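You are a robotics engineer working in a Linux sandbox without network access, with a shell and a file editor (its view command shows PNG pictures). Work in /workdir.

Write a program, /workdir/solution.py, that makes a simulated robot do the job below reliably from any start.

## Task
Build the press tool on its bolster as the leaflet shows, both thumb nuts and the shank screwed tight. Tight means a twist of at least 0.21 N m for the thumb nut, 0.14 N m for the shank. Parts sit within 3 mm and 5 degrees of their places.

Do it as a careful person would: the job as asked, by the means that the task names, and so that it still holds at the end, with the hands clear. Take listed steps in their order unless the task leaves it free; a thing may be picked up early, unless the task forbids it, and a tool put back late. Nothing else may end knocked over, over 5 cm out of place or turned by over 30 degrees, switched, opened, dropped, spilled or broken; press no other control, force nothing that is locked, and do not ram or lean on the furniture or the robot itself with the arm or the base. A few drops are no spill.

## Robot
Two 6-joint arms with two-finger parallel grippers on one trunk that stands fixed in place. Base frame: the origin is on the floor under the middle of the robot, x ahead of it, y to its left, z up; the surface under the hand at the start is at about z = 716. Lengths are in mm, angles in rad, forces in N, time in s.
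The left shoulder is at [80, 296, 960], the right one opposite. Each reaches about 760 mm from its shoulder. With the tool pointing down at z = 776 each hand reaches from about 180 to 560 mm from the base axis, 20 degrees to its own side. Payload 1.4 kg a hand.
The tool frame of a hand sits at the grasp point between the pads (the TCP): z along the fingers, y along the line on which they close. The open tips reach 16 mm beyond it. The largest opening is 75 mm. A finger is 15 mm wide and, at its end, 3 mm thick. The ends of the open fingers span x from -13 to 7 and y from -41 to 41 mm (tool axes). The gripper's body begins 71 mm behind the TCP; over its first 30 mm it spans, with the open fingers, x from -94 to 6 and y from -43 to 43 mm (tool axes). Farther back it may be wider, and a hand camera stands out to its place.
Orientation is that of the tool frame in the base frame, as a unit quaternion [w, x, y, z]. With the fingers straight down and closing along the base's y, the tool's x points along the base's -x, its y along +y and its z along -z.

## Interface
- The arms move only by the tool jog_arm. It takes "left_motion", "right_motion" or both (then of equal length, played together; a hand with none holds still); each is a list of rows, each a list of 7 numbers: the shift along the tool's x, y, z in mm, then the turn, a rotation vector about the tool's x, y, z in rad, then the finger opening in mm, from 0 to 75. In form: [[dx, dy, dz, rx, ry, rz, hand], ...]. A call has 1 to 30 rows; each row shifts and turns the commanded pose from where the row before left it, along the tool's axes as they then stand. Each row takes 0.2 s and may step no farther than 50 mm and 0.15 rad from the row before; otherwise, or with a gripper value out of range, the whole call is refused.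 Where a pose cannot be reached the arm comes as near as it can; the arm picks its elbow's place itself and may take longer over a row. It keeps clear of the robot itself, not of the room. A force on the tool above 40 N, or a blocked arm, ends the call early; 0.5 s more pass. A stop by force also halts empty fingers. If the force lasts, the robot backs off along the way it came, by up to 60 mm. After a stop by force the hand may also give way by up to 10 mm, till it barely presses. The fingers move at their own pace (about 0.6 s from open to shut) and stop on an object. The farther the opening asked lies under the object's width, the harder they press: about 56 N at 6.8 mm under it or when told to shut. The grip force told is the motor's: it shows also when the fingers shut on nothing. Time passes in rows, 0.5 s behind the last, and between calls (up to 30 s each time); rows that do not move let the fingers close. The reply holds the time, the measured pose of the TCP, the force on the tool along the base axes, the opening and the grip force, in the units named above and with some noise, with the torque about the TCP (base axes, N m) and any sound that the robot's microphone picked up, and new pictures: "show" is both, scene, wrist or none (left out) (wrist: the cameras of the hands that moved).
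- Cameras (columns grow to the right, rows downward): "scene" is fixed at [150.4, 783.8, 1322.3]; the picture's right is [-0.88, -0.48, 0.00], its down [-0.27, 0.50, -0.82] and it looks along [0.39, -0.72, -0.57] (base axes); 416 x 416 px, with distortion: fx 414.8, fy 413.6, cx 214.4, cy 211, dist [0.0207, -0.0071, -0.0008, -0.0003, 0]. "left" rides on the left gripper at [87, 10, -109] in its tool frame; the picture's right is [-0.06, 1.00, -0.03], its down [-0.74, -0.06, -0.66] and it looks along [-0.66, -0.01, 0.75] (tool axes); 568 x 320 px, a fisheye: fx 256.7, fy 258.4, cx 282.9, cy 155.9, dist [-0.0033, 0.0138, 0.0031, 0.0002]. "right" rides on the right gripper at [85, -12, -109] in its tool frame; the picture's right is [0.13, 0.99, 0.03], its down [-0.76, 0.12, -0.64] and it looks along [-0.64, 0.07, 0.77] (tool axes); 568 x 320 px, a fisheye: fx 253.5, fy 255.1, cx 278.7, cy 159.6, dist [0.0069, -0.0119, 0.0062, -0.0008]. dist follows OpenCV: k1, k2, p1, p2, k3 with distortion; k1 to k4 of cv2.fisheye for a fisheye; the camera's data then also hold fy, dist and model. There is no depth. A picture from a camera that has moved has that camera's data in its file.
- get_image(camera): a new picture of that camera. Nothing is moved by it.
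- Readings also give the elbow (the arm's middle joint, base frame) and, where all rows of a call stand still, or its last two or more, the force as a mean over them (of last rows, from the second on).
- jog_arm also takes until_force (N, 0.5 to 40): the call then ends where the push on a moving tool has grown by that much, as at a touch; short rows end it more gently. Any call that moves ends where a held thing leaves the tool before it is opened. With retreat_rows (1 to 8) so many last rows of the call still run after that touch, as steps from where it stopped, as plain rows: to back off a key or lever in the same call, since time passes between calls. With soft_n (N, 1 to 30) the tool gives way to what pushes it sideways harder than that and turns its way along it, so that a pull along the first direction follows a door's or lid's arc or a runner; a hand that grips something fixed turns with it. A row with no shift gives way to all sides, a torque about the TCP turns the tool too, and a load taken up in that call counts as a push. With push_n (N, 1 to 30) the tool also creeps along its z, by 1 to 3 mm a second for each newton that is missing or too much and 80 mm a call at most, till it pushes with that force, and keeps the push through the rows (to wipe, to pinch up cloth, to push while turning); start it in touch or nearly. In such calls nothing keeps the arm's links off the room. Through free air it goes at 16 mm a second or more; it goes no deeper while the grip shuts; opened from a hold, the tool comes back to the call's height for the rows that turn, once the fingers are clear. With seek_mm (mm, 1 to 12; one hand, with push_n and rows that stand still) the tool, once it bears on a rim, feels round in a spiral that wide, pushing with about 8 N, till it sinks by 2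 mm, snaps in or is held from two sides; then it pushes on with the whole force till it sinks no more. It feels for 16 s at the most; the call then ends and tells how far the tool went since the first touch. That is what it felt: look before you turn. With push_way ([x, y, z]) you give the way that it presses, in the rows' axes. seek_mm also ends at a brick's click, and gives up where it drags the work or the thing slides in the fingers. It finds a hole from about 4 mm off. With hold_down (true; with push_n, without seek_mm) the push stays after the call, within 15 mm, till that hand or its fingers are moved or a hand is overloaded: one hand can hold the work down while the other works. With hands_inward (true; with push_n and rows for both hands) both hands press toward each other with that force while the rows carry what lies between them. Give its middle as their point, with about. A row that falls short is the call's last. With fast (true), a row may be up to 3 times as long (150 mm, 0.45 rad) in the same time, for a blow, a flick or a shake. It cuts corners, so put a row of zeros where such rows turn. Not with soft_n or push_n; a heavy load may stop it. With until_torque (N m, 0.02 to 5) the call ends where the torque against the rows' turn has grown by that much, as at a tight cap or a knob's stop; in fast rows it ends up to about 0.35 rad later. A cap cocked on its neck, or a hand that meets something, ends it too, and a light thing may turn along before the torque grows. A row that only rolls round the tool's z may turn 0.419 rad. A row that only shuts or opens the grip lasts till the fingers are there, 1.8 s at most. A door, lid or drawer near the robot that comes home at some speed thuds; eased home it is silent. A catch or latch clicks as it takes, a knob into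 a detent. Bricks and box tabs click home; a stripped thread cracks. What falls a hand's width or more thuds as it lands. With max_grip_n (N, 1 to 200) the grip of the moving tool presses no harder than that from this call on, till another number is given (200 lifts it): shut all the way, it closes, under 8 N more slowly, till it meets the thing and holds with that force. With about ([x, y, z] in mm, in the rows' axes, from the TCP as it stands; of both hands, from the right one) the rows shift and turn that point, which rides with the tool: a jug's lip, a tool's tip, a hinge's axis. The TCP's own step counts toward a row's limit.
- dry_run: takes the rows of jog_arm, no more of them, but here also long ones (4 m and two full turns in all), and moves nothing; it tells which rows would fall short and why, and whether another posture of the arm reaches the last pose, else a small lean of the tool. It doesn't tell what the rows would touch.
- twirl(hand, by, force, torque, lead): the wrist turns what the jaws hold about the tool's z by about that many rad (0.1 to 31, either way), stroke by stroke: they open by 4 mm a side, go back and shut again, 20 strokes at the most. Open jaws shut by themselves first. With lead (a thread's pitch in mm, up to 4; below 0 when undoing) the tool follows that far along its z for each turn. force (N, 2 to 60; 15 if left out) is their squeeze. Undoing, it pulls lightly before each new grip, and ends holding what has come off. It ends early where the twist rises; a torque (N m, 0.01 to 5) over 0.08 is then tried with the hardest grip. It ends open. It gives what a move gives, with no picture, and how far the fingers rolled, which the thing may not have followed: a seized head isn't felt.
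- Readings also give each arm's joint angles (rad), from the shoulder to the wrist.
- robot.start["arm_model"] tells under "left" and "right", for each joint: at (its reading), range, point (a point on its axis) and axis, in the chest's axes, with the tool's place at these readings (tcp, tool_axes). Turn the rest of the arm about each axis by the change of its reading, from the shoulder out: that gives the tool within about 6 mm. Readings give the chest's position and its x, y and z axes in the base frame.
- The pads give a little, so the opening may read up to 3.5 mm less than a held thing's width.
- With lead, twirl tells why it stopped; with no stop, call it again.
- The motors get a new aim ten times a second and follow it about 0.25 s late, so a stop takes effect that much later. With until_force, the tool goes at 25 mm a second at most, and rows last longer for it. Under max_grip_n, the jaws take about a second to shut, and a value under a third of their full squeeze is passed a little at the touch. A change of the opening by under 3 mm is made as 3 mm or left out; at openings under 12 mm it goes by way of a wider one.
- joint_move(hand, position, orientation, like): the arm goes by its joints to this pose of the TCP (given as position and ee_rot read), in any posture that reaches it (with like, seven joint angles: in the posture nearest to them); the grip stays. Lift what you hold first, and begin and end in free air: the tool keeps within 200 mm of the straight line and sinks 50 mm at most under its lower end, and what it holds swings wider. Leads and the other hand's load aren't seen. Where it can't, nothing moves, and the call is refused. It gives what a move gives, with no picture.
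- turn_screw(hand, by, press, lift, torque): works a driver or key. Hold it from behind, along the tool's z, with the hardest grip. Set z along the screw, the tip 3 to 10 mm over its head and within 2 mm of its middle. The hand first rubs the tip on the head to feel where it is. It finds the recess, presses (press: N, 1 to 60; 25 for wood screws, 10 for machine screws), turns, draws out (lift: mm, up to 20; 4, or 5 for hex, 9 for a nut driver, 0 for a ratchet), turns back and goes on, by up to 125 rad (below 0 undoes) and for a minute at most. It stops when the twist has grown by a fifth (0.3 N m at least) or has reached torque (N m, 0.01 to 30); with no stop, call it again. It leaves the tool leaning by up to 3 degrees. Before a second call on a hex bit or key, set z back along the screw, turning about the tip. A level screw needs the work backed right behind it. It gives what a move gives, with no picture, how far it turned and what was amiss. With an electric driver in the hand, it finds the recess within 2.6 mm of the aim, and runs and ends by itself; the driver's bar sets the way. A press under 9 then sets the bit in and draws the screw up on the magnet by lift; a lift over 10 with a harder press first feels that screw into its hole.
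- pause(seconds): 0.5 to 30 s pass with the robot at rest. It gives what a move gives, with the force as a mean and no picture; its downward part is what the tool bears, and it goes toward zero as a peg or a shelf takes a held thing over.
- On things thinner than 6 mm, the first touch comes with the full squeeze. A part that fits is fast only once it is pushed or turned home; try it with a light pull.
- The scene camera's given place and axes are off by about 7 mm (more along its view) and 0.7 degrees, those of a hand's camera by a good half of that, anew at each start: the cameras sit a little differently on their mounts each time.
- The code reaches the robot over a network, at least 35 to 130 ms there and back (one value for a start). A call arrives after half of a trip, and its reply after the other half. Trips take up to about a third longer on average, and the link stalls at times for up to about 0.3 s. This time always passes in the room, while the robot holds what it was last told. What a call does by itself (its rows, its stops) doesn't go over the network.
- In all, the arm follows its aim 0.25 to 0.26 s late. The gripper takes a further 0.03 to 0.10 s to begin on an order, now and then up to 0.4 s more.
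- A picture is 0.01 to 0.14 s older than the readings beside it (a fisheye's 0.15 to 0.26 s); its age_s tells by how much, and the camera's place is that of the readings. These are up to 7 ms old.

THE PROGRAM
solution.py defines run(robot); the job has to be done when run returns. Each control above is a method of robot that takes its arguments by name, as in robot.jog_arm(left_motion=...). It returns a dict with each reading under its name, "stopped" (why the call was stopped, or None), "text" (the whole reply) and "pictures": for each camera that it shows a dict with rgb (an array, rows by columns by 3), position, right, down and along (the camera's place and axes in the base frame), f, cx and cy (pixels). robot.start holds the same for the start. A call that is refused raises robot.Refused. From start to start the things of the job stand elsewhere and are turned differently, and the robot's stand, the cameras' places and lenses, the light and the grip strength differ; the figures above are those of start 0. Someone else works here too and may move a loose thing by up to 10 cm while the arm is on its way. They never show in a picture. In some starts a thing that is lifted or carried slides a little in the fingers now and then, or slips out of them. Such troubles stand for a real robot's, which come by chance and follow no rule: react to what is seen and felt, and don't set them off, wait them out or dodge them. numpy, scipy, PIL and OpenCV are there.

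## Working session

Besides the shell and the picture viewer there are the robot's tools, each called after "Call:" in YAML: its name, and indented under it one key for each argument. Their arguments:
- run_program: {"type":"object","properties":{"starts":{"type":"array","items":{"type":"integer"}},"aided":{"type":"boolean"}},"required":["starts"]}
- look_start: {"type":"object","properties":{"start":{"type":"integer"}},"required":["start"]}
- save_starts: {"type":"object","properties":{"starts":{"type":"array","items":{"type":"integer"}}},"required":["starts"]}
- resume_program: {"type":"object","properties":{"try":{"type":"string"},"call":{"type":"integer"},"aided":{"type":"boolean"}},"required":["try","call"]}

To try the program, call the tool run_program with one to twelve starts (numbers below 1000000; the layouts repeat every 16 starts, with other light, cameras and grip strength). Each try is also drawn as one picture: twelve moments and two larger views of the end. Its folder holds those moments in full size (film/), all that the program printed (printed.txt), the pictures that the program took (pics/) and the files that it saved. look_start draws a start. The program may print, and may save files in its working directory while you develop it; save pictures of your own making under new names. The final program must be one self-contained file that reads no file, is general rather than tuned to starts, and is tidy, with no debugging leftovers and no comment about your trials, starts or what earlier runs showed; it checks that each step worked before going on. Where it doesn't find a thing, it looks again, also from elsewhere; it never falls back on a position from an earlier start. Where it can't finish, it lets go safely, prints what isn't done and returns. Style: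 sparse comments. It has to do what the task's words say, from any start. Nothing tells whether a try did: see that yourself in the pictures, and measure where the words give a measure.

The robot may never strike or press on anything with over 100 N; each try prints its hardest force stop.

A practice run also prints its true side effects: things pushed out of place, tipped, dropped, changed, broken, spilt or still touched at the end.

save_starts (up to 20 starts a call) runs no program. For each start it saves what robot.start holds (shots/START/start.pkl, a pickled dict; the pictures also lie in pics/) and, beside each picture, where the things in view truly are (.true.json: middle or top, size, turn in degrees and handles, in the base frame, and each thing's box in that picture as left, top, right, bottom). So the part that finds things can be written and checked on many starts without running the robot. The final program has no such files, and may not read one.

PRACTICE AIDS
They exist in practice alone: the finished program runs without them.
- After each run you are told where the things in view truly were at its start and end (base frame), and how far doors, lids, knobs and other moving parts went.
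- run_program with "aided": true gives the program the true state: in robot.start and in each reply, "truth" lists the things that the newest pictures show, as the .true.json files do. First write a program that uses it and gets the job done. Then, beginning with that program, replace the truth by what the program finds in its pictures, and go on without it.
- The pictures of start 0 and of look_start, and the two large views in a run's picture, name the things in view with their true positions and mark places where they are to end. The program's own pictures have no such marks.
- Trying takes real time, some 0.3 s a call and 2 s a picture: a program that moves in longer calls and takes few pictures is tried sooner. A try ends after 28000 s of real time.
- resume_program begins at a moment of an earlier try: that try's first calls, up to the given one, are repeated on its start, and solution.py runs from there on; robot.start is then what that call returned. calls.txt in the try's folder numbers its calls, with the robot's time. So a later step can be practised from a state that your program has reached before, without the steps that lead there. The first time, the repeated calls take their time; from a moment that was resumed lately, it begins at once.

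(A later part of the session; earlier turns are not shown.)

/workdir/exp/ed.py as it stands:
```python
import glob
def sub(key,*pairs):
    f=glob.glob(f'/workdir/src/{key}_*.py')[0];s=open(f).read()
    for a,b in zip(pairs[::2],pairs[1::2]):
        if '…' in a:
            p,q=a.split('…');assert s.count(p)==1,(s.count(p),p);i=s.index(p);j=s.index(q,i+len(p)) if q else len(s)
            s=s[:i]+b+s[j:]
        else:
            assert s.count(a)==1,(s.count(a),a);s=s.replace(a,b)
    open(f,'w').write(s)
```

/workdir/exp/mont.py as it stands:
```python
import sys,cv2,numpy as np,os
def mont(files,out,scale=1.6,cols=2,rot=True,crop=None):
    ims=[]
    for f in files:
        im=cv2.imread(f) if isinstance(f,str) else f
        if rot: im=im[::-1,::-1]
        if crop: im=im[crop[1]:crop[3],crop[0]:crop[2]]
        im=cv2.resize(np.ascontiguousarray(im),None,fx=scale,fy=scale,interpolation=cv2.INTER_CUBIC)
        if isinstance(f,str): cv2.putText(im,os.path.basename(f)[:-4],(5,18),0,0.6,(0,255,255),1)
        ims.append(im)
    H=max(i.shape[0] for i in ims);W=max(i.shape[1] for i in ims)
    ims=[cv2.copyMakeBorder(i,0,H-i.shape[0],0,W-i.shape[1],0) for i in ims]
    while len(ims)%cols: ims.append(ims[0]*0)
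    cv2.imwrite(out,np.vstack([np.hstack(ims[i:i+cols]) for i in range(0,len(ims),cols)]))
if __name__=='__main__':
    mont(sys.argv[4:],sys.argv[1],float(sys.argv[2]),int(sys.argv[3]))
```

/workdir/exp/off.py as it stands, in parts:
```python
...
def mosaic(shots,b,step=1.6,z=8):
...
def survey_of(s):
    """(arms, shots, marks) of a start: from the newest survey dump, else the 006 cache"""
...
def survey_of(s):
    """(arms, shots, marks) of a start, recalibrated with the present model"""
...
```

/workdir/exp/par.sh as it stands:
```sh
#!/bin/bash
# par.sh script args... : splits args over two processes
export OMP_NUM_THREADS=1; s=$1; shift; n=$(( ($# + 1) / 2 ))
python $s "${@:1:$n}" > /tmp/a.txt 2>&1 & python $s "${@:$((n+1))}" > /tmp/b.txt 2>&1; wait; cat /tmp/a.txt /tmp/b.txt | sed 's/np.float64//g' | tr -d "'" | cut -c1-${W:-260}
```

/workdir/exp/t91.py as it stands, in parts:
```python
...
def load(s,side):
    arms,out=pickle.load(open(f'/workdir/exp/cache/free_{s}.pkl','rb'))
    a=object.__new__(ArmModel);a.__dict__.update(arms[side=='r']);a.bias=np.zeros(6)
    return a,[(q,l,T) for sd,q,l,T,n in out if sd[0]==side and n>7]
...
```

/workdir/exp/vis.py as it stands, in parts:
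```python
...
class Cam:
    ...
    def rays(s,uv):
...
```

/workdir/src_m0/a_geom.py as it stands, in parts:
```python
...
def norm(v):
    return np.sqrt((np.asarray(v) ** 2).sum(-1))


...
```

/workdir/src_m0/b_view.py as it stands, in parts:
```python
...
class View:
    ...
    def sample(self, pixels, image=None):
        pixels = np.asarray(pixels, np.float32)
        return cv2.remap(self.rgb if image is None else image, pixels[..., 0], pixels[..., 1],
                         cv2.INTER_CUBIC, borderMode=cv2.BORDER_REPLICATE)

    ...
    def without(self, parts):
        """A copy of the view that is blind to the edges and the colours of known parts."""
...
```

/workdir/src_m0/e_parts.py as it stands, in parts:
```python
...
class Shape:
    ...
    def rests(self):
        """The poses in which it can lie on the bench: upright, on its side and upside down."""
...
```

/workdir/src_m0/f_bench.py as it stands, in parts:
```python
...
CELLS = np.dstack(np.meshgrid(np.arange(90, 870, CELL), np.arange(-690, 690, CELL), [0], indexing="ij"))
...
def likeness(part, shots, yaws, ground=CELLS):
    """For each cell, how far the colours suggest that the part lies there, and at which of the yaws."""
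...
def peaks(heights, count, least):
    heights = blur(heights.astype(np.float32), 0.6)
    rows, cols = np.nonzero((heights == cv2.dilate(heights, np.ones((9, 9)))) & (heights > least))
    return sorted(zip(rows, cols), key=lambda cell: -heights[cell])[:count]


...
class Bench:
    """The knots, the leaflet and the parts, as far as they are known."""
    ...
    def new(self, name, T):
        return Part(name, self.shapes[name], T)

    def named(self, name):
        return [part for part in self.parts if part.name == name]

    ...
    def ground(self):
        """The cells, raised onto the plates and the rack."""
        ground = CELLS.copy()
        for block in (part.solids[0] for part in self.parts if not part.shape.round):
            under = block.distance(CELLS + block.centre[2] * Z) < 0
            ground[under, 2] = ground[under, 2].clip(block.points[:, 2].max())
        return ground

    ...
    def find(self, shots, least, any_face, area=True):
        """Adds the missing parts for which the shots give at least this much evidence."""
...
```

```bash
cd /workdir && cat src/e_parts.py && sed -n 1,140p src/f_bench.py
```

```text
# ---------------------------------------------------------------- the parts

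def row(*items):
    """(x, diameter, bottom, top) items, mirrored along a plate's middle line."""
    return [(side * x, 0, *rest) for x, *rest in items for side in ((1, -1) if x else (1,))]


# Sizes hold for a set of size 1. The first block or round is the piece that has the colour.
Kind = namedtuple("Kind", "count colour blocks rounds bores bevel", defaults=[0.0])
DOWEL_X, PILLAR_X, PUNCH_X = 38, 68, 19
RACK_SLOTS = [("dowel", -78), ("dowel", -26), ("pillar", 26), ("pillar", 78)]
RACK_ROW, RACK_FLOOR = 28, 4
KINDS = {
    "bolster": Kind(1, "grey", [(184, 90, 0, 22)], [], row((PILLAR_X, 16.4, 4, 22), (DOWEL_X, 10.4, 4, 22))),
    "punch plate": Kind(1, "blue", [(176, 48, 0, 14)], row((DOWEL_X, 7.8, 14, 48)),
                        row((PILLAR_X, 23.6, 0, 14), (PUNCH_X, 8.2, 0, 14), (0, 12.2, 0, 14)), 0.8),
    "die plate": Kind(1, "grey", [(104, 48, 0, 14)], [],
                      row((DOWEL_X, 10.6, 0, 14), (PUNCH_X, 8.5, 0, 14), (0, 12.5, 0, 14))),
    "stripper plate": Kind(1, "red", [(104, 48, 0, 10)], [],
                           row((DOWEL_X, 10.6, 0, 10), (PUNCH_X, 9.5, 0, 10), (0, 13.5, 0, 10))),
    "head plate": Kind(1, "black", [(100, 48, 0, 12)], [], row((DOWEL_X, 8.9, 0, 12), (0, 10.1, 0, 12))),
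    "spring": Kind(2, "green", [], row((0, 27, 0, 44)), row((0, 18.8, 0, 43)), 1.5),
    "bush": Kind(2, "gold", [], row((0, 22.6, 5.5, 19.5), (0, 17.5, 19.5, 24), (0, 30.2, 0, 5.5)), row((0, 16.2, 0, 24)), 0.7),
    "spacer": Kind(2, "gold", [], row((0, 22, 0, 10)), row((0, 10.6, 0, 10)), 0.8),
    "thumb nut": Kind(2, "grey", [], row((0, 27.5, 4.8, 15.6), (0, 18.5, 0, 4.8)), row((0, 8.9, 0, 15.6)), 0.8),
    "thin punch": Kind(2, "black", [], row((0, 13.8, 38, 48), (0, 7.8, 0, 38)), []),
    "thick punch": Kind(1, "black", [], row((0, 17.8, 38, 48), (0, 11.8, 0, 38)), []),
    "shank": Kind(1, "grey", [], row((0, 24.8, 10, 54.2), (0, 24.7, 26, 32), (0, 9.3, 0, 10)), [], (1.4, 0, 0.7)),
    "dowel": Kind(2, "grey", [], row((0, 9.8, 0, 58)), [], 1.0),
    "pillar": Kind(2, "grey", [], row((0, 15.8, 0, 100)), [], 1.0),
    "rack": Kind(1, "wood", [(204, 100, 0, 24)], [],
                 [(x, side * RACK_ROW, bore, RACK_FLOOR, 24)
                  for side, bores in ((1, (12, 10, 14, 10)), (-1, (12, 12, 18, 18)))
                  for (_, x), bore in zip(RACK_SLOTS, bores)]),
}


class Shape:
    """A part's form, standing on z = 0, made of blocks (length, width, bottom, top) and
    of rounds and bores (x, y, diameter, bottom, top)."""

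    def __init__(self, kind, size):
        self.blocks = np.reshape(kind.blocks, (-1, 4)) * size
        self.rounds = np.reshape(kind.rounds, (-1, 5)) * size
        self.bores = np.reshape(kind.bores, (-1, 5)) * size
        self.solids, lines, skin = [], [], []
        for length, width, *levels in self.blocks:
            ends = corners((-length / 2, length / 2), (-width / 2, width / 2), levels)
            self.solids.append(Solid(ends))
            lines += [segment(a, b, 4) for a, b in itertools.combinations(ends, 2) if (a != b).sum() == 1]
            skin.append(corners(*(np.linspace(-a / 2, a / 2, int(a / 5)) for a in (length, width)), levels[1:]))
        for x, y, diameter, *levels in self.rounds:
            rim = spokes(16) * diameter / 2 + [x, y, 0]
            self.solids.append(Solid(np.vstack([rim + z * Z for z in levels])))
            skin += [rim + z * Z for z in np.linspace(*levels, int(np.ptp(levels) / 7 + 2))]
        circles = [(x, y, diameter, z) for x, y, diameter, *levels in self.bores for z in levels]
        inset = 0.5 if len(self.bores) == 1 else 1.0
        for (x, y, diameter, bottom, top), bevel in zip(self.rounds, np.resize(kind.bevel, len(self.rounds))):
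            circles += [(x, y, diameter - bevel, bottom + bevel / 2),
                        (x, y, diameter - 2 * inset * bevel, top - (1 - inset) * bevel)]
        for x, y, diameter, z in circles:
            out = spokes(int(8 + diameter))
            lines.append((out * diameter / 2 + [x, y, z], cross(Z, out)))
        self.points, self.tangents = (np.vstack(column) for column in zip(*lines))
        self.skin = np.vstack(skin + [self.points] * len(self.blocks))
        self.height = self.points[:, 2].max()
        self.sag = min(14, self.height / 4)  # room that is left under it, as it may slide in the fingers
        self.round = not len(self.blocks)
        self.width = self.rounds[0, 2] if self.round else self.blocks[0, 1]
        self.volume = (sum(length * width * (top - bottom) for length, width, bottom, top in self.blocks)
                       + sum(sign * np.pi / 4 * diameter ** 2 * (top - bottom)
                             for sign, items in ((1, self.rounds), (-1, self.bores)) for *_, diameter, bottom, top in items))

    def outline(self, eye):
        """Points on the edges that show from eye, and their directions."""
        lines = [(self.points, self.tangents)]
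        for x, y, diameter, bottom, top in self.rounds:
            to_eye = eye[:2] - [x, y]
            for sign in (1, -1):
                side = spokes(1, heading(to_eye) + sign * np.arccos(min(1, diameter / 2 / norm(to_eye))))[0]
                lines.append(segment(*(side * diameter / 2 + [x, y, z] for z in (bottom, top)), 3.5))
        points, tangents = (np.vstack(column) for column in zip(*lines))
        shown = ~np.any([solid.hides(eye, points + 0.8 * unit(eye - points), -0.05) for solid in self.solids], 0)
        return points[shown], tangents[shown]

    @cached_property
    def rests(self):
        """The poses in which it can lie on the bench: upright, on its side and upside down."""
        hull = Solid(np.vstack([solid.points for solid in self.solids]))
        sides = hull.planes[abs(hull.planes[:, 2]) < 0.5]
        side = sides[np.argmax(sides[:, :3] @ hull.centre + sides[:, 3]), :3]
        down = np.array([norm(side[:2]), 0, side[2]]) if self.round else side
        turns = np.eye(3), rot(unit(cross(down, -Z)) * np.arccos(-down[2])), rot(np.pi * X)
        return [frame([*-(R @ hull.centre)[:2], -(hull.points @ R[2]).min()], R) for R in turns]


class Part:
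    def __init__(self, name, shape, T):
        self.name, self.shape, self.colour = name, shape, KINDS[name].colour
        self.cue = "gleam" if self.colour == "gold" else self.colour
        self.put(T)

    def put(self, T):
        self.T = T
        self.solids = [solid.at(T) for solid in self.shape.solids]
        self.skin = carry(T, self.shape.skin)
        self.centre = carry(T, self.shape.height / 2 * Z)
        self.lying = self.shape.round and abs(T[2, 2]) < 0.8

    def at(self, T):
        return Part(self.name, self.shape, T)

    def distance(self, points):
        return np.min([solid.distance(points) for solid in self.solids], 0)

    def gap_to(self, other):
        if norm(self.centre - other.centre) > 240:
            return np.inf
        return min(self.distance(other.skin).min(), other.distance(self.skin).min())

    def outline(self, view, others):
        points, tangents = self.shape.outline(carry(inv(self.T), view.eye))
        points, tangents = carry(self.T, points), tangents @ self.T[:3, :3].T
        seen = view.sees(points + 0.8 * unit(view.eye - points), [s for p in others if p is not self for s in p.solids])
        return points[seen], tangents[seen]

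    def rims(self, view, others):
        """The outline without the edges that run along the part's axis."""
        points, tangents = self.outline(view, others)
        across = abs(tangents @ self.T[:3, 2]) < 0.9
        return points[across], tangents[across]

    def tint(self, view, others):
        """The share of its coloured piece that shows in that colour."""
        solid = self.solids[0]
        points = self.skin[abs(solid.distance(self.skin)) < 0.5] * 0.92 + 0.08 * solid.centre
        seen = view.sees(points + 2.5 * unit(view.eye - points), [s for p in others if p is not self for s in p.solids])
        return view.shows(self.colour, view.pixels(points[seen])[None]).mean() if seen.sum() > 3 else 0.0

    def stripe(self, view, others, shifts):
        """How far its colour runs along its axis and stops at its ends, for each shift."""
        points = carry(self.T, np.outer(np.arange(-10, self.shape.height + 10, 0.7), Z))
        beyond = self.distance(points) > 0
        seen = view.sees(points, [s for p in others if p is not self for s in p.solids])
        seen &= (~beyond | view.sees(points, self.solids)) & (abs(unit(points - view.eye) @ self.T[:3, 2]) < 0.8)
        return (abs(view.shows(self.colour, view.pixels(points + shifts[:, None])) - beyond) - 0.7) @ seen

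    def coloured(self, points):
        """Which of the points, seen from above, are on its coloured top; and that top's height."""
        level = self.solids[0].points[:, 2].max() - 1.5
        local = carry(inv(self.T), points * [1, 1, 0] + level * Z)
        on_top = self.shape.solids[0].distance(local) < 0
        for x, y, diameter, *_ in self.shape.bores:
            on_top &= norm(local[..., :2] - [x, y]) > diameter / 2
        return on_top, level


def move_all(parts, motion):
    for part in parts:
        part.put(motion @ part.T)


def joint_outline(parts, view, others):
    return [np.vstack(column) for column in zip(*(part.outline(view, {*parts, *others}) for part in parts))]


def best_shift(parts, views, others, radius, step=2.0):
    """The level shift within radius at which parts agree best with the pictures, and how well."""
    steps = np.arange(-int(radius / step), int(radius / step) + 1) * step
    shifts, total, count = corners(steps, steps, [0]), np.zeros(len(steps) ** 2), 10
    for view in views:
        points, tangents = joint_outline(parts, view, others)
        total, count = total + view.agreement(points, tangents, shifts), count + len(points)
        total += sum(part.stripe(view, others, shifts) for part in parts if part.lying and part.colour == "grey")
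    best = np.argmax(total - 0.7 * norm(shifts))
    return total[best] / count, shifts[best]


def fit_pose(parts, views, others, spread, axes=None, reaches=(3, 2, 1.5, 1.5)):
    """Moves parts as one onto the pictures' edges; spread is for shifts, turns (along axes) and size.

    Returns the correction and the share of the outline that fits.
    """
    axes = frame(parts[0].T[:3, 3]) if axes is None else axes
    poses = [part.T for part in parts]

    def motion(x):
        return axes @ frame(x[:3], rot(x[3:6])) @ inv(axes)

    def outlines(x):
        for part, T in zip(parts, poses):
            part.put(motion(x) @ T)
        for view in views:
            points, tangents = joint_outline(parts, view, others)
            local = carry(inv(motion(x) @ axes), points)
            model = partial(lambda local, y: carry(motion(y) @ axes, local * (1 + y[6])), local)
            yield view, model(x), tangents, model

    x, share = fit_outlines(outlines, np.maximum(np.append(spread, 0)[:7], 1e-5), reaches)
    for part, T in zip(parts, poses):
        part.put(motion(x) @ T)
    return x, share


# ---------------------------------------------------------------- what is on the bench

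CELL = 3.0
CELLS = np.dstack(np.meshgrid(np.arange(90, 870, CELL), np.arange(-690, 690, CELL), [0], indexing="ij"))
ON_BENCH = [2, 2, 0, 0, 0, 0.06]
ANYHOW = [2, 2, 2, 0.08, 0.08, 0.08]
LEANS = [(0, 0), (1, 0), (0.5, 0.2), (0.5, -0.2), (0.9, 0.4), (0.9, -0.4)]  # share of a ledge's height, and slope
LYING_TURNS = np.add.outer([0, np.pi], np.linspace(-0.5, 0.5, 11)).ravel()
LEAFLET_LEAN = 0.44


def cells_of(points):
    return tuple(((points - CELLS[0, 0])[..., :2] / CELL).round().astype(int).clip(0, np.array(CELLS.shape[:2]) - 1).T)


def poll(shots, colour, points):
    """The share of the pictures that show a colour at each point."""
    votes, voices = 0.0, 0.03
    for shot in shots:
        pixels, rays = shot.pixels(points), shot.eye - points
        weight = shot.sample(pixels, shot.open_pixels) * (norm(rays) < 620) * abs(rays[..., 2]) * 250 ** 2 / norm(rays) ** 3
        votes, voices = votes + weight * shot.shows(colour, pixels), voices + weight
    return (votes / voices).astype(np.float32)


def best_yaws(yaws, merit):
    """For each cell, the highest merit over the yaws, and the yaw that has it."""
    best, chosen = -np.inf, 0.0
    for yaw in yaws:
        merits = merit(yaw)
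        best, chosen = np.maximum(merits, best), np.where(merits > best, yaw, chosen)
    return best, chosen


def likeness(part, shots, yaws, ground=CELLS):
    """For each cell, how far the colours suggest that the part lies there, and at which of the yaws."""
    def merit(yaw):
        inner, outer = part.coloured(around @ rot(yaw * Z))[0], abs(shadow.distance(around @ rot(yaw * Z)) - 11) < 4
        return cv2.filter2D(votes, -1, inner / max(inner.sum(), 1) - outer / outer.sum())

    steps = np.arange(-int(norm(part.skin[:, :2]).max() / CELL) - 5, 0) * CELL
    steps = np.concatenate([steps, [0], -steps[::-1]])
    around = corners(steps, steps, [0]).reshape(len(steps), -1, 3)
    votes = poll(shots, part.cue, ground + part.coloured(around)[1] * Z)
    shadow = Solid(np.vstack([part.solids[0].points * [1, 1, 0] + z * Z for z in (-1, 1)]))
    return best_yaws(yaws, merit)


def peaks(heights, count, least):
    heights = blur(heights.astype(np.float32), 0.6)
    rows, cols = np.nonzero((heights == cv2.dilate(heights, np.ones((9, 9)))) & (heights > least))
    return sorted(zip(rows, cols), key=lambda cell: -heights[cell])[:count]


def nearest_views(shots, point, count=6):
    framing = [shot for shot in shots if shot.sees(point + 15 * spokes(4)).any() and norm(shot.eye - point) < 620]
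    return sorted(framing, key=lambda shot: norm(shot.eye - point))[:count]


class Bench:
    """The knots, the leaflet and the parts, as far as they are known."""

    def __init__(self, shots):
        self.marks = calibrate(shots)
        self.parts, self.built, self.missed = [], [], []
        self.resize(0.97)
        self.leaflet = self.find_leaflet(shots)
        patches = ndimage.label(ndimage.binary_opening(poll(shots, "wood", CELLS) > 0.5, np.ones((7, 7))))[0]
        wood = cv2.findNonZero((patches == 1 + np.bincount(patches.ravel())[1:].argmax()).astype(np.uint8))
        top = cv2.fillConvexPoly(np.zeros(patches.shape, np.uint8), cv2.convexHull(wood), 1)
        self.margin = ndimage.distance_transform_edt(top) * CELL
        plates = [part for name in list(KINDS)[:5] for _, part in self.candidates(name, shots)[:1]]
        fits = [fit_pose([part], nearest_views(shots, part.centre, 8), [], ON_BENCH + [0.04], reaches=(4, 3, 2, 1.5, 1.5))
                for part in plates]
        self.resize(self.size * (1 + np.median([x[6] for x, share in fits if share > 0.7] or [0])))

    def resize(self, size):
        self.size = size
        self.shapes = {name: Shape(kind, size) for name, kind in KINDS.items()}

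    def new(self, name, T):
        return Part(name, self.shapes[name], T)

    def named(self, name):
        return [part for part in self.parts if part.name == name]

    def missing(self):
        return [name for name, kind in KINDS.items() if len(self.named(name)) < kind.count]

    def only(self, parts):
        bench = copy.copy(self)
        bench.parts = parts
        return bench

    def loose(self, part):
        return self.group(part)[0].name not in ("bolster", "rack")

    def forget(self, part):
        self.parts.remove(part)
        self.missed.append(part)

    def doubts(self, part):
        """How often such a part has been missed at this place."""
        return sum(p.name == part.name and norm(p.centre - part.centre) < 6 for p in self.missed)

    def find_leaflet(self, shots):
        """A wedge behind the straight edge where bench wood meets leaning paper."""
        paper, wood = poll(shots, "grey", CELLS), poll(shots, "wood", CELLS)
        shape = Shape(Kind(1, "grey", [(40, 330, 0, 2)], [], []), 1.0).solids[0]
        steps = np.arange(-60, 61) * CELL
        around = corners(steps, steps, [1]).reshape(len(steps), -1, 3)
        best = -1.0, None
        for yaw in np.arange(-0.6, 0.6, 0.025):
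            behind, before = (shape.distance(around @ rot(yaw * Z) + d * X) < 0 for d in (-20, 20))
            merit = (cv2.filter2D(paper - wood, -1, behind / behind.sum(), borderType=cv2.BORDER_CONSTANT)
                     + cv2.filter2D(wood, -1, before / before.sum(), borderType=cv2.BORDER_CONSTANT)) - CELLS[..., 0] / 2000
            if merit.max() > best[0]:
                best = merit.max(), frame(CELLS.reshape(-1, 3)[merit.argmax()], rot(yaw * Z))
        face = best[1] @ frame(R=rot(LEAFLET_LEAN * Y))
        across = np.arange(-360, 361, CELL)
        strip = carry(face, corners([0], across, range(6, 40, 3))).reshape(len(across), -1, 3)
        gain = np.cumsum((poll(shots, "grey", strip) - poll(shots, "wood", strip) * 0.7 - 0.1).mean(1))
        ends = across[gain[across < -165].argmin()] - 8, across[across > 165][gain[across > 165].argmax()] + 8
        return Solid(np.vstack([carry(face, corners([-3], ends, (0, 340))), carry(best[1], corners([190], ends, [0]))]))

    def evidence(self, part, views):
        """How surely pictures show the part where it is thought to be; None if it is out of sight."""
        others = [p for p in self.parts if p is not part]
        grid = corners(*(np.linspace(a.min(), a.max(), 12)[1:-1] for a in part.solids[0].points.T[:2]), [0])
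        on_top, level = part.coloured(grid)
        spots, votes = grid[on_top] + level * Z, []
        for view in views:
            seen = view.sees(spots, [solid for p in others for solid in p.solids])
            if seen.sum() > 0.4 * len(seen):
                votes.append(view.shows(part.colour, view.pixels(spots[seen])[None]).mean())
        return best_shift([part], views, others, 0)[0] * min(1.0, 0.3 + np.mean(votes)) if votes else None

    def settle(self, parts, views, radius, turns=(0,), ledge=0.0):
        """Moves parts as one to where they show best, within radius, by one of the turns, and maybe onto a ledge."""
        others, centre = [p for p in self.parts if p not in parts], parts[0].solids[0].centre
```

```bash
cd /workdir/exp; grep -h -E "SURVEY|SEARCH" ../runs/038_start244/log.txt | cut -c1-200; export OMP_NUM_THREADS=1; time W=330 ./par.sh t20.py 240 241 242 227 244 245 246 231 248 233 250 235 252 237 238 255
```

```text
[75 97] SURVEY 0.96 []
0 18 str:Rr49>R18(5.4) spr:L42(6.2) [12l12] [13l12] [12l12]
1 24 [12l12] [12l12] [13r12]
2 38 dow:R54(6.8) dow:L42(4.9) die:L48(8.8) spa:R48^(6.2) spa:pil!L36>pil!L30>DRAG[-47.  11.   0.][--------000000000000----------------------------------------------]>L48^(22.6) str:R0>L48(7.3) spr:DRAG[-128.    9.    0.][----------------------------------------000000000000000000-0------]>L36>R30^(16.6) pun:R18>L30>L54(16.4) thi
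3 18 thi:R48(5.8) [13r12] [12l12] [11r12]
4 15 thi:L0>R-6(5.3) thi:L36(5.2) [9r18] [9r18]
5 20 thi:L6(4.7) [13r12] [12l12] sha:L-54(4.7) [12r12]
6 13 thi:L42(4.7) [10l30] [13l12] sha:Lr148>L-48(6.9) [9l18]
7 25 [12r12] [12l12] sha:L108>R-42(6.0) [13r12]
8 15 hea:sha!R-66>R48(8.9) [10l12] [11l12] sha:L-42(5.2) [10l12]
9 17 spr:L42^(5.2) [12r12] [12l12] sha:R-102>R-42(6.2) [12r12]
10 17 [12r12] [12r12] sha:R-90>R-42(5.6) [12r12]
11 16 [12r12] [12r12] [12r12]
12 15 die:R6>L30(5.9) pun:R24>L24(4.8) thi:L36>R42(9.4) [7l36] [11l18] [7l24]
13 21 die:Rr23>R12(5.5) [12r12] [12r12] sha:Lr174>R-42(6.5) [13r12]
14 24 thi:L24>R0(5.3) [12r12] [13r12] sha:L66(5.3) [12r12]
15 29 thi:L-18>L0(4.8) [12l12] [13l12] sha:Lr169>L66(7.3) [12l12]
real	2m54.489s
user	5m18.738s
sys	0m0.504s
```

```bash
cd /workdir && sed -n 140,259p src/f_bench.py && cat src/b_view.py
```

```text
        others, centre = [p for p in self.parts if p not in parts], parts[0].solids[0].centre
        steps = 32 * np.arange(-(radius // 32), radius // 32 + 1)
        motions = [nudged(np.eye(4), jump, turn * Z, centre)
                   @ nudged(np.eye(4), lift * ledge * Z, slope * cross(Z, parts[0].T[:3, 2]), centre)
                   for jump in corners(steps, steps, [0]) for turn in turns for lift, slope in (LEANS if ledge else LEANS[:1])]
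        tried = [best_shift([p.at(motion @ p.T) for p in parts], views, others, min(radius, 16)) for motion in motions]
        ranked = [frame(tried[k][1]) @ motions[k] for k in np.argsort([-merit for merit, _ in tried])]
        move_all(parts, next((m for m in ranked if not ledge or self.vacant(parts[0].at(m @ parts[0].T))), ranked[0]))
        return fit_pose(parts, views, others, ANYHOW if ledge else ON_BENCH, frame(parts[0].centre))[1]

    def group(self, part):
        """The part with all that moves along with it, the carrier first."""
        racks = [[rack] + [p for p in self.parts if p.shape.round and rack.distance(p.T[:3, 3]) < 0]
                 for rack in self.named("rack")]
        return next(list(parts) for parts in (self.built, *racks, [part]) if part in parts)

    def align(self, shot, parts, spread):
        """Moves the shot so that it shows the parts where they are thought to be; returns how well they fit."""
        before = parts[0].T
        _, share = DEV.fit = fit_pose(parts, [shot], self.parts, spread)
        motion = before @ inv(parts[0].T)
        move_all(parts, motion)
        if share > 0.4:
            shot.move(motion)
        note("  align", len(parts), DEV.fit[0][:6] * [1, 1, 1, 1e3, 1e3, 1e3], share)
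        return share

    def register(self, shot, slack=1.0):
        """Finds where a picture was taken from, by the knots and the large parts around."""
        count = locate(shot, self.marks, slack)
        note("  look", count, shot.wobble * [1, 1, 1, 1e3, 1e3, 1e3])
        large = [p for p in self.parts if not p.shape.round and p not in (shot.arm.held, shot.arm.partner.held)
                 and norm(p.centre - shot.eye) < 400 and shot.sees(p.skin).mean() > 0.15]
        if large:
            large.sort(key=lambda p: norm(p.centre - shot.tool[:3, 3]))
            if self.align(shot, large, WOBBLE * (1 if count >= 5 else 2)) < 0.6 and count < 6:
                merit, shift = best_shift(large, [shot], self.parts, 16)
                note("!! coarse", merit, shift)
                if merit > 0.25:
                    shot.move(frame(-shift))
                    self.align(shot, large, 4 * WOBBLE)
        return shot

    def ground(self):
        """The cells, raised onto the plates and the rack."""
        ground = CELLS.copy()
        for block in (part.solids[0] for part in self.parts if not part.shape.round):
            under = block.distance(CELLS + block.centre[2] * Z) < 0
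            ground[under, 2] = ground[under, 2].clip(block.points[:, 2].max())
        return ground

    def holes(self, shape):
        """(rack, pose against it, depth) for the rack's empty holes in which such a part can stand."""
        for rack in self.named("rack") * shape.round:
            for x, y, diameter, floor, top in rack.shape.bores:
                *_, width, _, length = shape.rounds[-1]
                depth = min(length, top - floor)
                pose = frame([x, y, top - depth])
                if 1 < diameter - width < 3 and all(norm(p.centre[:2] - (rack.T @ pose)[:2, 3]) > 15 for p in self.parts):
                    yield rack, pose, depth

    def candidates(self, name, shots, any_face=False, area=True):
        """(evidence, part) for the places in an area of cells where such a part may lie, the likeliest first."""
        shape, ground, found = self.shapes[name], self.ground(), []
        for face, odds in zip((1, 0, 2) if name == "shank" else (0, 1, 2), (1.0, 0.9, 0.8)[:3 if any_face else 1]):
            rest = shape.rests[face]
            on_end = abs(rest[2, 2]) > 0.9
            yaws = [0.0] if shape.round and on_end else np.arange(0, np.pi * (2 - on_end), 0.2 if shape.round else 0.06)
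            turns = [0] if len(yaws) == 1 else [-0.03, 0, 0.03] if on_end else LYING_TURNS
            heights, chosen = likeness(self.new(name, rest), shots, yaws, ground if shape.round else CELLS)
            heights *= (self.margin > 4) & area
            for cell in peaks(heights, 5 + 7 * (len(yaws) == 1), 0.15):
                part = self.new(name, frame(CELLS[cell], rot(chosen[cell] * Z)) @ rest)
                views = nearest_views(shots, part.centre)
                ledge = ground[..., 2][cells_of(part.skin)].max() * shape.round
                if views and self.vacant(part.at(nudged(part.T, ledge * Z)), 6):
                    self.settle([part], views, 6, turns, ledge)
                    weight = (1 if on_end else heights[cell] / heights.max()) * odds * 0.7 ** self.doubts(part)
                    found.append((weight * (self.evidence(part, views) or 0.0), part))
        places = [(rack.T @ pose, 2.5) for rack, pose, _ in self.holes(shape) if any_face]
        for T, weight in places + [(p.T, 1.5) for p in self.missed[-1:] if p.name == name and p.skin[:, 2].min() > 2]:
            part = self.new(name, T)
            views = nearest_views(shots, part.centre)
            fit_pose([part], views, self.parts, [0.7, 0.7, 0, 0.03, 0.03, 0])
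            found.append((weight * 0.7 ** self.doubts(part) * (self.evidence(part, views) or 0.0), part))
        return sorted(found, key=lambda entry: -entry[0])

    def vacant(self, part, overlap=2.5):
        hosts = [rack for rack, pose, _ in self.holes(part.shape) if norm(offset(rack.T @ pose, part.T)[:3]) < 4]
        hosts += self.built * self.doubts(part)
        return self.leaflet.distance(part.centre) > 0 and all(part.gap_to(p) > -overlap for p in self.parts if p not in hosts)

    def find_rack(self, shots):
        """The rack shows by the bright tops of the pins that stand in it."""
        slots = [(name, np.array([x, -RACK_ROW, RACK_FLOOR]) * self.size) for name, x in RACK_SLOTS]
        tops = {name: cv2.dilate(likeness(self.new(name, frame(p * Z)), shots, [0.0])[0], np.ones((3, 3)))
                for name, p in slots[1:3]}
        heights, chosen = best_yaws(np.arange(0, 2 * np.pi, 0.04), lambda yaw: sum(
            np.roll(tops[name].clip(0, 0.6), -(rot(yaw * Z) @ p / CELL).round().astype(int)[:2], (0, 1)) for name, p in slots))
        for cell in peaks(heights * (self.margin > 35), 12, 0.5):
            T = frame(CELLS[cell], rot(chosen[cell] * Z))
            parts = [self.new("rack", T)] + [self.new(name, T @ frame(p)) for name, p in slots]
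            if self.settle(parts, nearest_views(shots, T[:3, 3] + 40 * Z, 8), 6, (-0.04, 0, 0.04)) > 0.55:
                self.parts += parts
                return

    def find(self, shots, least, any_face, area=True):
        """Adds the missing parts for which the shots give at least this much evidence."""
        if "rack" in self.missing():
            self.find_rack(shots)
        for large in (True, False):
            views = [shot.without(self.parts) for shot in shots]
            found = [entry for name in self.missing() if name != "rack" and self.shapes[name].round != large
                     for entry in self.candidates(name, views, any_face, area)]
            for evidence, part in sorted(found, key=lambda entry: -entry[0]):
                note("cand", part.name, round(evidence, 2), part.centre.round(), evidence > least and part.name in self.missing() and self.vacant(part), self.vacant(part))
                if evidence > least and part.name in self.missing() and self.vacant(part):
                    self.parts.append(part)


# ---------------------------------------------------------------- pictures

def blur(image, sigma):
    return cv2.GaussianBlur(image, (0, 0), sigma)


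class View:
    """A fisheye picture with the camera's pose T and the solids that block its sight."""

    def __init__(self, picture, T, blockers=(), white=1.0):
        self.rgb = (np.asarray(picture["rgb"]) / white).astype(np.float32)
        self.focal = np.array([picture["f"], picture["fy"]])
        self.middle = np.array([picture["cx"], picture["cy"]])
        self.lens = np.array(picture["dist"])[3::-1]
        self.T = T
        self.blockers = list(blockers)

    @property
    def eye(self):
        return self.T[:3, 3]

    def stretch(self, angle):
        return 1 + angle ** 2 * np.polyval(self.lens, angle ** 2)

    def pixels(self, points):
        p = (points - self.eye) @ self.T[:3, :3]
        r = norm(p[..., :2]) + 1e-9
        angle = np.arctan2(r, p[..., 2]).clip(0, 1.4)
        return p[..., :2] * (angle * self.stretch(angle) / r)[..., None] * self.focal + self.middle

    def on_level(self, pixels, z=0.0):
        p = (pixels - self.middle) / self.focal
        angle = norm(p)
        for _ in range(8):
            angle = norm(p) / self.stretch(angle)
        rays = np.concatenate([unit(p) * np.sin(angle)[..., None], np.cos(angle)[..., None]], -1) @ self.T[:3, :3].T
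        return self.eye + rays * ((z - self.eye[2]) / rays[..., 2])[..., None]

    def inside(self, pixels, margin=3):
        size = np.array(self.rgb.shape[1::-1])
        framed = ((pixels > margin) & (pixels < size - 1 - margin)).all(-1)
        return framed & (norm(pixels - self.middle) < size[0] / 2 - 10 - margin)

    def sees(self, points, others=()):
        seen = self.inside(self.pixels(points))
        rays = unit(points - self.eye)
        for solids, grow in ((self.blockers, 0.9), (others, 0.0)):
            if solids and seen.any():
                ways, radii = np.array([s.centre for s in solids]) - self.eye, np.array([s.radius for s in solids])
                near = (ways ** 2).sum(1) - (rays @ ways.T) ** 2 < (radii + 2) ** 2
                for k in np.flatnonzero(near[seen].any(0)):
                    seen &= ~solids[k].hides(self.eye, points, grow)
        return seen

    def sample(self, pixels, image=None):
        pixels = np.asarray(pixels, np.float32)
        return cv2.remap(self.rgb if image is None else image, pixels[..., 0], pixels[..., 1],
                         cv2.INTER_CUBIC, borderMode=cv2.BORDER_REPLICATE)

    def beside(self, solids):
        """1 where the picture does not show these solids."""
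        mask, steps = np.ones(self.rgb.shape[:2], np.uint8), np.linspace(0, 1, 5)[:, None, None, None]
        for solid in solids:
            points = (solid.points[:, None] * steps + solid.points * (1 - steps)).reshape(-1, 3)
            cv2.fillConvexPoly(mask, cv2.convexHull(self.pixels(points).round().astype(np.int32)), 0)
        return mask

    @cached_property
    def open_pixels(self):
        """1 where the picture shows the room rather than the hand or the lens's rim."""
        rows, cols = np.indices(self.rgb.shape[:2])
        mask = self.inside(np.dstack([cols, rows]), 1) * self.beside(self.blockers)
        return cv2.erode(mask, np.ones((7, 7))).astype(np.float32)

    @cached_property
    def colours(self):
        hue, purity, light = cv2.split(cv2.cvtColor(blur(self.rgb, 0.8) + 3, cv2.COLOR_RGB2HSV))
        wood = (hue > 12) & (hue < 65) & (purity > 0.16) & (light > 30)
        light = light / np.median(np.append(light[wood], 120))
        usual = cv2.blur(np.dstack([hue, purity, wood]) * wood[..., None], (61, 61))
        usual_hue, usual_purity, _ = cv2.split(usual / (usual[..., 2:] + 1e-3))
        warm = ((hue < 65) | (hue > 350)) & (purity > 0.2)
        return {"wood": wood,
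                "gold": warm,
                "gleam": warm & ((purity > usual_purity + 0.1) | (abs(hue - usual_hue) > 9) | (norm(self.grain) > 0.45)),
                "grey": (purity < 0.15) & (light > 0.45),
                "black": (purity < 0.25) & (light < 0.55),
                "red": ((hue < 18) | (hue > 345)) & (purity > 0.6),
                "blue": (abs(hue - 220) < 25) & (purity > 0.45),
                "green": (abs(hue - 135) < 40) & (purity > 0.28)}

    @cached_property
    def grain(self):
        """Edge strength from 0 to 1, as a vector at twice the angle of the edge's normal."""
        smooth, light = blur(self.rgb, 0.7), 8 * (norm(blur(self.rgb, 2)) + 30)[..., None]
        across, down = cv2.Sobel(smooth, -1, 1, 0) / light, cv2.Sobel(smooth, -1, 0, 1) / light
        doubled = np.dstack([(across ** 2 - down ** 2).sum(-1), 2 * (across * down).sum(-1)])
        return blur(doubled / (norm(doubled) + 0.04 ** 2)[..., None], 0.8)

    def without_edges(self, outlines):
        """A copy of the view that is blind to the hands and to the edges along known outlines."""
        view = copy.copy(self)
        view.grain = self.grain * self.open_pixels[..., None]
        for points, tangents in outlines:
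            ends = np.stack([self.pixels(points + reach * tangents) for reach in (-1.5, 1.5)], 1)
            cv2.polylines(view.grain, list((16 * ends).round().astype(np.int32)), False, 0, 2, cv2.LINE_8, 4)
        return view

    def without(self, parts):
        """A copy of the view that is blind to the edges and the colours of known parts."""
        parts = [part for part in parts if self.inside(self.pixels(part.skin)).any()]
        view = self.without_edges([part.outline(self, parts) for part in parts])
        view.colours = dict(self.colours)
        for part in parts:
            view.colours[part.cue] = view.colours[part.cue] * self.beside(part.solids)
        return view

    def shows(self, colour, pixels):
        return self.sample(pixels, self.colours[colour].astype(np.float32))

    def agreement(self, points, tangents, shifts):
        """How well an outline follows the picture's edges, summed over its points, for each shift."""
        if not len(points):
            return np.zeros(len(shifts))
        across, down = self.normals(points, tangents)[1].T
        doubled = np.column_stack([across ** 2 - down ** 2, 2 * across * down])
        return (self.sample(self.pixels(points + shifts[:, None]), self.grain) * doubled).sum((1, 2))

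    def plan(self, corner, shape, z=0.0, step=1.0):
        """The picture laid onto a level grid (rows along x), and where that is valid."""
        coarse = np.indices((shape[0] // 4, shape[1] // 4)) * 4 + 1.5
        points = np.dstack([corner[0] + coarse[0] * step, corner[1] + coarse[1] * step, 0 * coarse[0] + z])
        pixels = cv2.resize(self.pixels(points).astype(np.float32), shape[::-1], interpolation=cv2.INTER_LINEAR)
        laid = self.sample(pixels, np.dstack([self.rgb, self.open_pixels]))
        return laid[..., :3].clip(0, 255), laid[..., 3] > 0.9

    def normals(self, points, tangents):
        pixels = self.pixels(points)
        along = unit(self.pixels(points + 0.1 * tangents) - pixels)
        return pixels, along[..., ::-1] * [1, -1]

    def edges(self, pixels, normals, reach):
        """How far along each normal the likeliest edge lies, and how far to trust it."""
        steps = np.arange(-int(2 * reach) - 3, int(2 * reach) + 4) / 2
        line = pixels[:, None] + steps[:, None] * normals[:, None]
        aside = 0.6 * normals[:, None, ::-1] * [1, -1]
        colour = (self.sample(line + aside) + self.sample(line - aside)) / 2
        change = norm(colour[:, 4:] + colour[:, 3:-1] - colour[:, 1:-3] - colour[:, :-4]) / 1.5
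        change /= norm(colour).mean(1, keepdims=True) + 30
        before, here, after = change[:, :-2], change[:, 1:-1], change[:, 2:]
        merit = np.sqrt(here) * ((here >= before) & (here > after)) * np.exp(-0.7 * (steps[3:-3] / reach) ** 2)
        best = np.arange(len(pixels)), merit.argmax(1)
        bend = np.maximum(2 * here[best] - before[best] - after[best], 1e-6)
        where = steps[3:-3][best[1]] + (0.25 * (after[best] - before[best]) / bend).clip(-0.5, 0.5)
        ahead, behind = norm(colour[:, 6:])[best], norm(colour[:, :-6])[best]
        glare = 0.33 * (ahead - behind) / (ahead + behind + 1)  # the bright side spills over the dark one
        return where + glare, ((here[best] - 0.04) / 0.16).clip(0, 1) * (merit[best] > 0)


def fit_outlines(outlines, spread, reaches=(4, 3, 2, 1.5, 1.5)):
    """Fits parameters of zero mean and the given spread to the edges in pictures.

    outlines(x) lists (view, points, tangents, points as a function of x) for what is in sight at x.
    Returns x and the share of the outline that lies on edges.
    """
    spread = np.array(spread, float)
    x = np.zeros(len(spread))
    prior = np.diag(spread ** -2)
    for reach in reaches:
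        slopes, misses, trusts = [], [], []
        for view, points, tangents, model in outlines(x):
            if len(points):
                pixels, normals = view.normals(points, tangents)
                miss, trust = view.edges(pixels, normals, reach)
                moved = view.pixels(np.array([model(x + d) for d in np.diag(spread * 1e-3)]))
                slopes.append(((moved - pixels) * normals).sum(-1).T / (spread * 1e-3))
                misses.append(miss)
                trusts.append(trust)
        if not slopes:
            return x, 0.0
        J, miss, trust = np.vstack(slopes), np.concatenate(misses), np.concatenate(trusts)
        step = 0 * x
        for width in np.linspace(reach, 0.3 * reach, 5):
            weight = 2 * trust / (1 + ((miss - J @ step) / width) ** 2) ** 2
            step = solve((J.T * weight) @ J + prior, (J.T * weight) @ miss - prior @ x)
        x = x + step
    return x, np.mean(np.minimum(2 * trust, 1) * (abs(miss - J @ step) < 0.8))
```

```bash
cd /workdir/exp; export OMP_NUM_THREADS=1; cat > t101.py <<'EOF'
from off import *
import off
L=[]
off.note=lambda *a:L.append(a)
for s in map(int,sys.argv[1:]):
    off.calibrate=calibrate;arms,shots,marks,_=survey_of(s);off.calibrate=lambda shots:marks;L.clear()
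    b=Bench(shots);b.find(shots,.24,False);b.find(shots,.2,True)
    print(s,[(a[2],a[3].tolist(),a[4],a[5]) for a in L if a[0]=='cand' and a[1]=='shank' and a[2]>0.08],b.named('rack')[0].centre)
EOF
(python t20.py 242 | sed 's/\[[-0]*\]//g' > /tmp/c.txt &) ; python t101.py 244 228 212 196| sed 's/np.float64//g;s/np.//g'; cat /tmp/c.txt; grep -h "cand shank" ../runs/038_start244/log.txt | head -3; grep -h -E "^\[[0-9]+ [0-9]+\] (PLAN|DRAG)" ../runs/038_start242/log.txt | awk '{print $3,$4,$5}' | uniq -c | tr '\n' ';' | sed 's/  */ /g'
```

```text
244 [((0.1), [613.0, -647.0, 26.0], False_, True), ((0.09), [561.0, 637.0, 26.0], False_, True)] [497.68 250.49  11.46]
228 [((0.56), [551.0, 345.0, 12.0], True, True), ((0.3), [819.0, -661.0, 12.0], False, True), ((0.22), [851.0, -661.0, 12.0], False_, True)] [500.4  243.53  11.44]
212 [((0.49), [547.0, 340.0, 12.0], True, True), ((0.29), [805.0, 637.0, 12.0], False, True)] [495.84 239.09  11.45]
196 [((0.44), [551.0, 349.0, 12.0], True, True), ((0.43), [854.0, -653.0, 12.0], False, True), ((0.19), [823.0, 643.0, 12.0], False_, True), ((0.14), [693.0, 273.0, 12.0], False_, False_)] [501.37 247.98  11.41]
2 37 dow:R54(6.8) dow:L42(4.9) die:L48(8.8) spa:R48^(6.2) spa:pil!L36>pil!L30>DRAG[-47.  11.   0.]>L48^(22.6) str:R0>L48(7.3) spr:DRAG[-128.    9.    0.]>L36>R30^(16.6) pun:R18>L30>L54(16.4) thi:L0>R-30(7.1) thi:R36(7.0) hea:R12>L30>L54(16.1) [7r30] [8r30] sha:R60(4.7) [7r30]
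[75 97] cand shank 0.52 [553. 345.  12.] True True
[75 97] cand shank 0.45 [ 869. -664.   12.] False True
[75 97] cand shank 0.36 [811. 642.  12.] False True
 1 PLAN dowel [637.7; 1 PLAN dowel [629.8; 2 PLAN die plate; 1 PLAN spacer [660.2; 3 PLAN spacer [731.8; 1 DRAG [-2.2 0.7; 1 DRAG [-2.2 -1.5; 1 DRAG [-51.4 11.; 1 PLAN spacer [678.5; 2 PLAN stripper plate; 1 PLAN pillar [409.7; 1 PLAN pillar [436.1; 1 PLAN spring [791.9; 1 DRAG [-0.7 -1.5; 1 DRAG [ 0.2; 1 DRAG [-141.3 10.8; 1 PLAN spring [687.4; 1 PLAN spring [; 1 PLAN spring [522.; 1 PLAN bush [393.6; 1 PLAN bush [434.9; 3 PLAN punch plate; 3 PLAN thin punch; 1 PLAN thick punch; 4 PLAN head plate; 2 PLAN thumb nut; 1 PLAN shank [;
```

```bash
cd /workdir/exp; export OMP_NUM_THREADS=1; cat > t102.py <<'EOF'
from off import *
import off
s=244
arms,shots,marks,_=survey_of(s);b=pickle.load(open(f'cache/b{s}.pkl','rb'))
b.parts=[p for p in b.parts if p.name!='shank']
views=[x.without(b.parts) for x in shots]
sh=b.shapes['shank'];yaws=np.arange(0,2*np.pi,.2)
h,c=likeness(b.new('shank',sh.rests[1]),views,yaws,b.ground())
h*=b.margin>4
print([(CELLS[k][:2].tolist(),round(float(h[k]),2),int(b.margin[k])) for k in peaks(h,12,.15)])
cv2.imwrite('../pics/m.png',mosaic(shots,b))
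EOF
python t102.py
```

```text
[([864.0, -636.0], 16.59, 12), ([801.0, -636.0], 8.41, 18), ([546.0, 351.0], 0.71, 285), ([807.0, 636.0], 0.64, 9), ([684.0, -132.0], 0.49, 417), ([672.0, 267.0], 0.49, 381), ([720.0, -147.0], 0.44, 453), ([675.0, 57.0], 0.44, 411), ([675.0, 96.0], 0.43, 411), ([570.0, -648.0], 0.43, 9), ([672.0, 159.0], 0.42, 408), ([669.0, 177.0], 0.42, 405)]
```

View /workdir/pics/m.png

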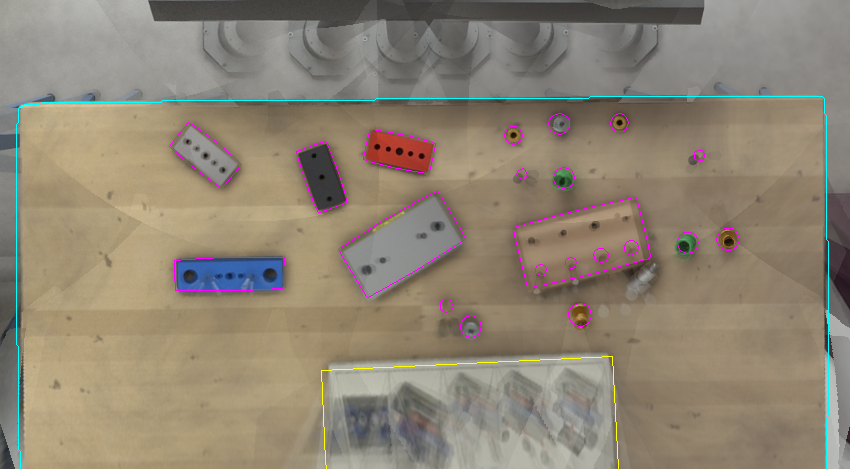

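```bash
cd /workdir/exp; export OMP_NUM_THREADS=1; cat > e82.py <<'EOF'
from ed import sub
sub('f','''        weight = shot.sample(pixels, shot.open_pixels) * (norm(rays) < 620) * abs(rays[..., 2]) * 250 ** 2 / norm(rays) ** 3
''','''        seen = shot.sample(pixels, shot.open_pixels).clip(0, 1) * (norm(rays) < 620)
        weight = seen * abs(rays[..., 2]) * 250 ** 2 / norm(rays) ** 3
''','heights *= (self.margin > 4) & area','heights *= np.minimum(1, self.margin / 18) * area')
EOF
python e82.py; ./par.sh t101.py 244 228 212 196| sed 's/np.//g'
```

```text
244 [((0.54), [548.0, 352.0, 12.0], True, True), ((0.15), [829.0, -642.0, 12.0], False_, True)] [497.68 250.49  11.46]
228 [((0.56), [551.0, 345.0, 12.0], True, True), ((0.24), [804.0, -662.0, 12.0], False, True), ((0.14), [693.0, 267.0, 12.0], False_, False_)] [500.4  243.53  11.44]
212 [((0.49), [547.0, 340.0, 12.0], True, True), ((0.16), [683.0, 257.0, 12.0], False_, True), ((0.15), [703.0, -157.0, 12.0], False_, False_)] [495.84 239.09  11.45]
196 [((0.46), [551.0, 349.0, 12.0], True, True), ((0.15), [693.0, 273.0, 12.0], False_, False_), ((0.13), [699.0, -131.0, 12.0], False_, True)] [501.37 247.98  11.41]
```

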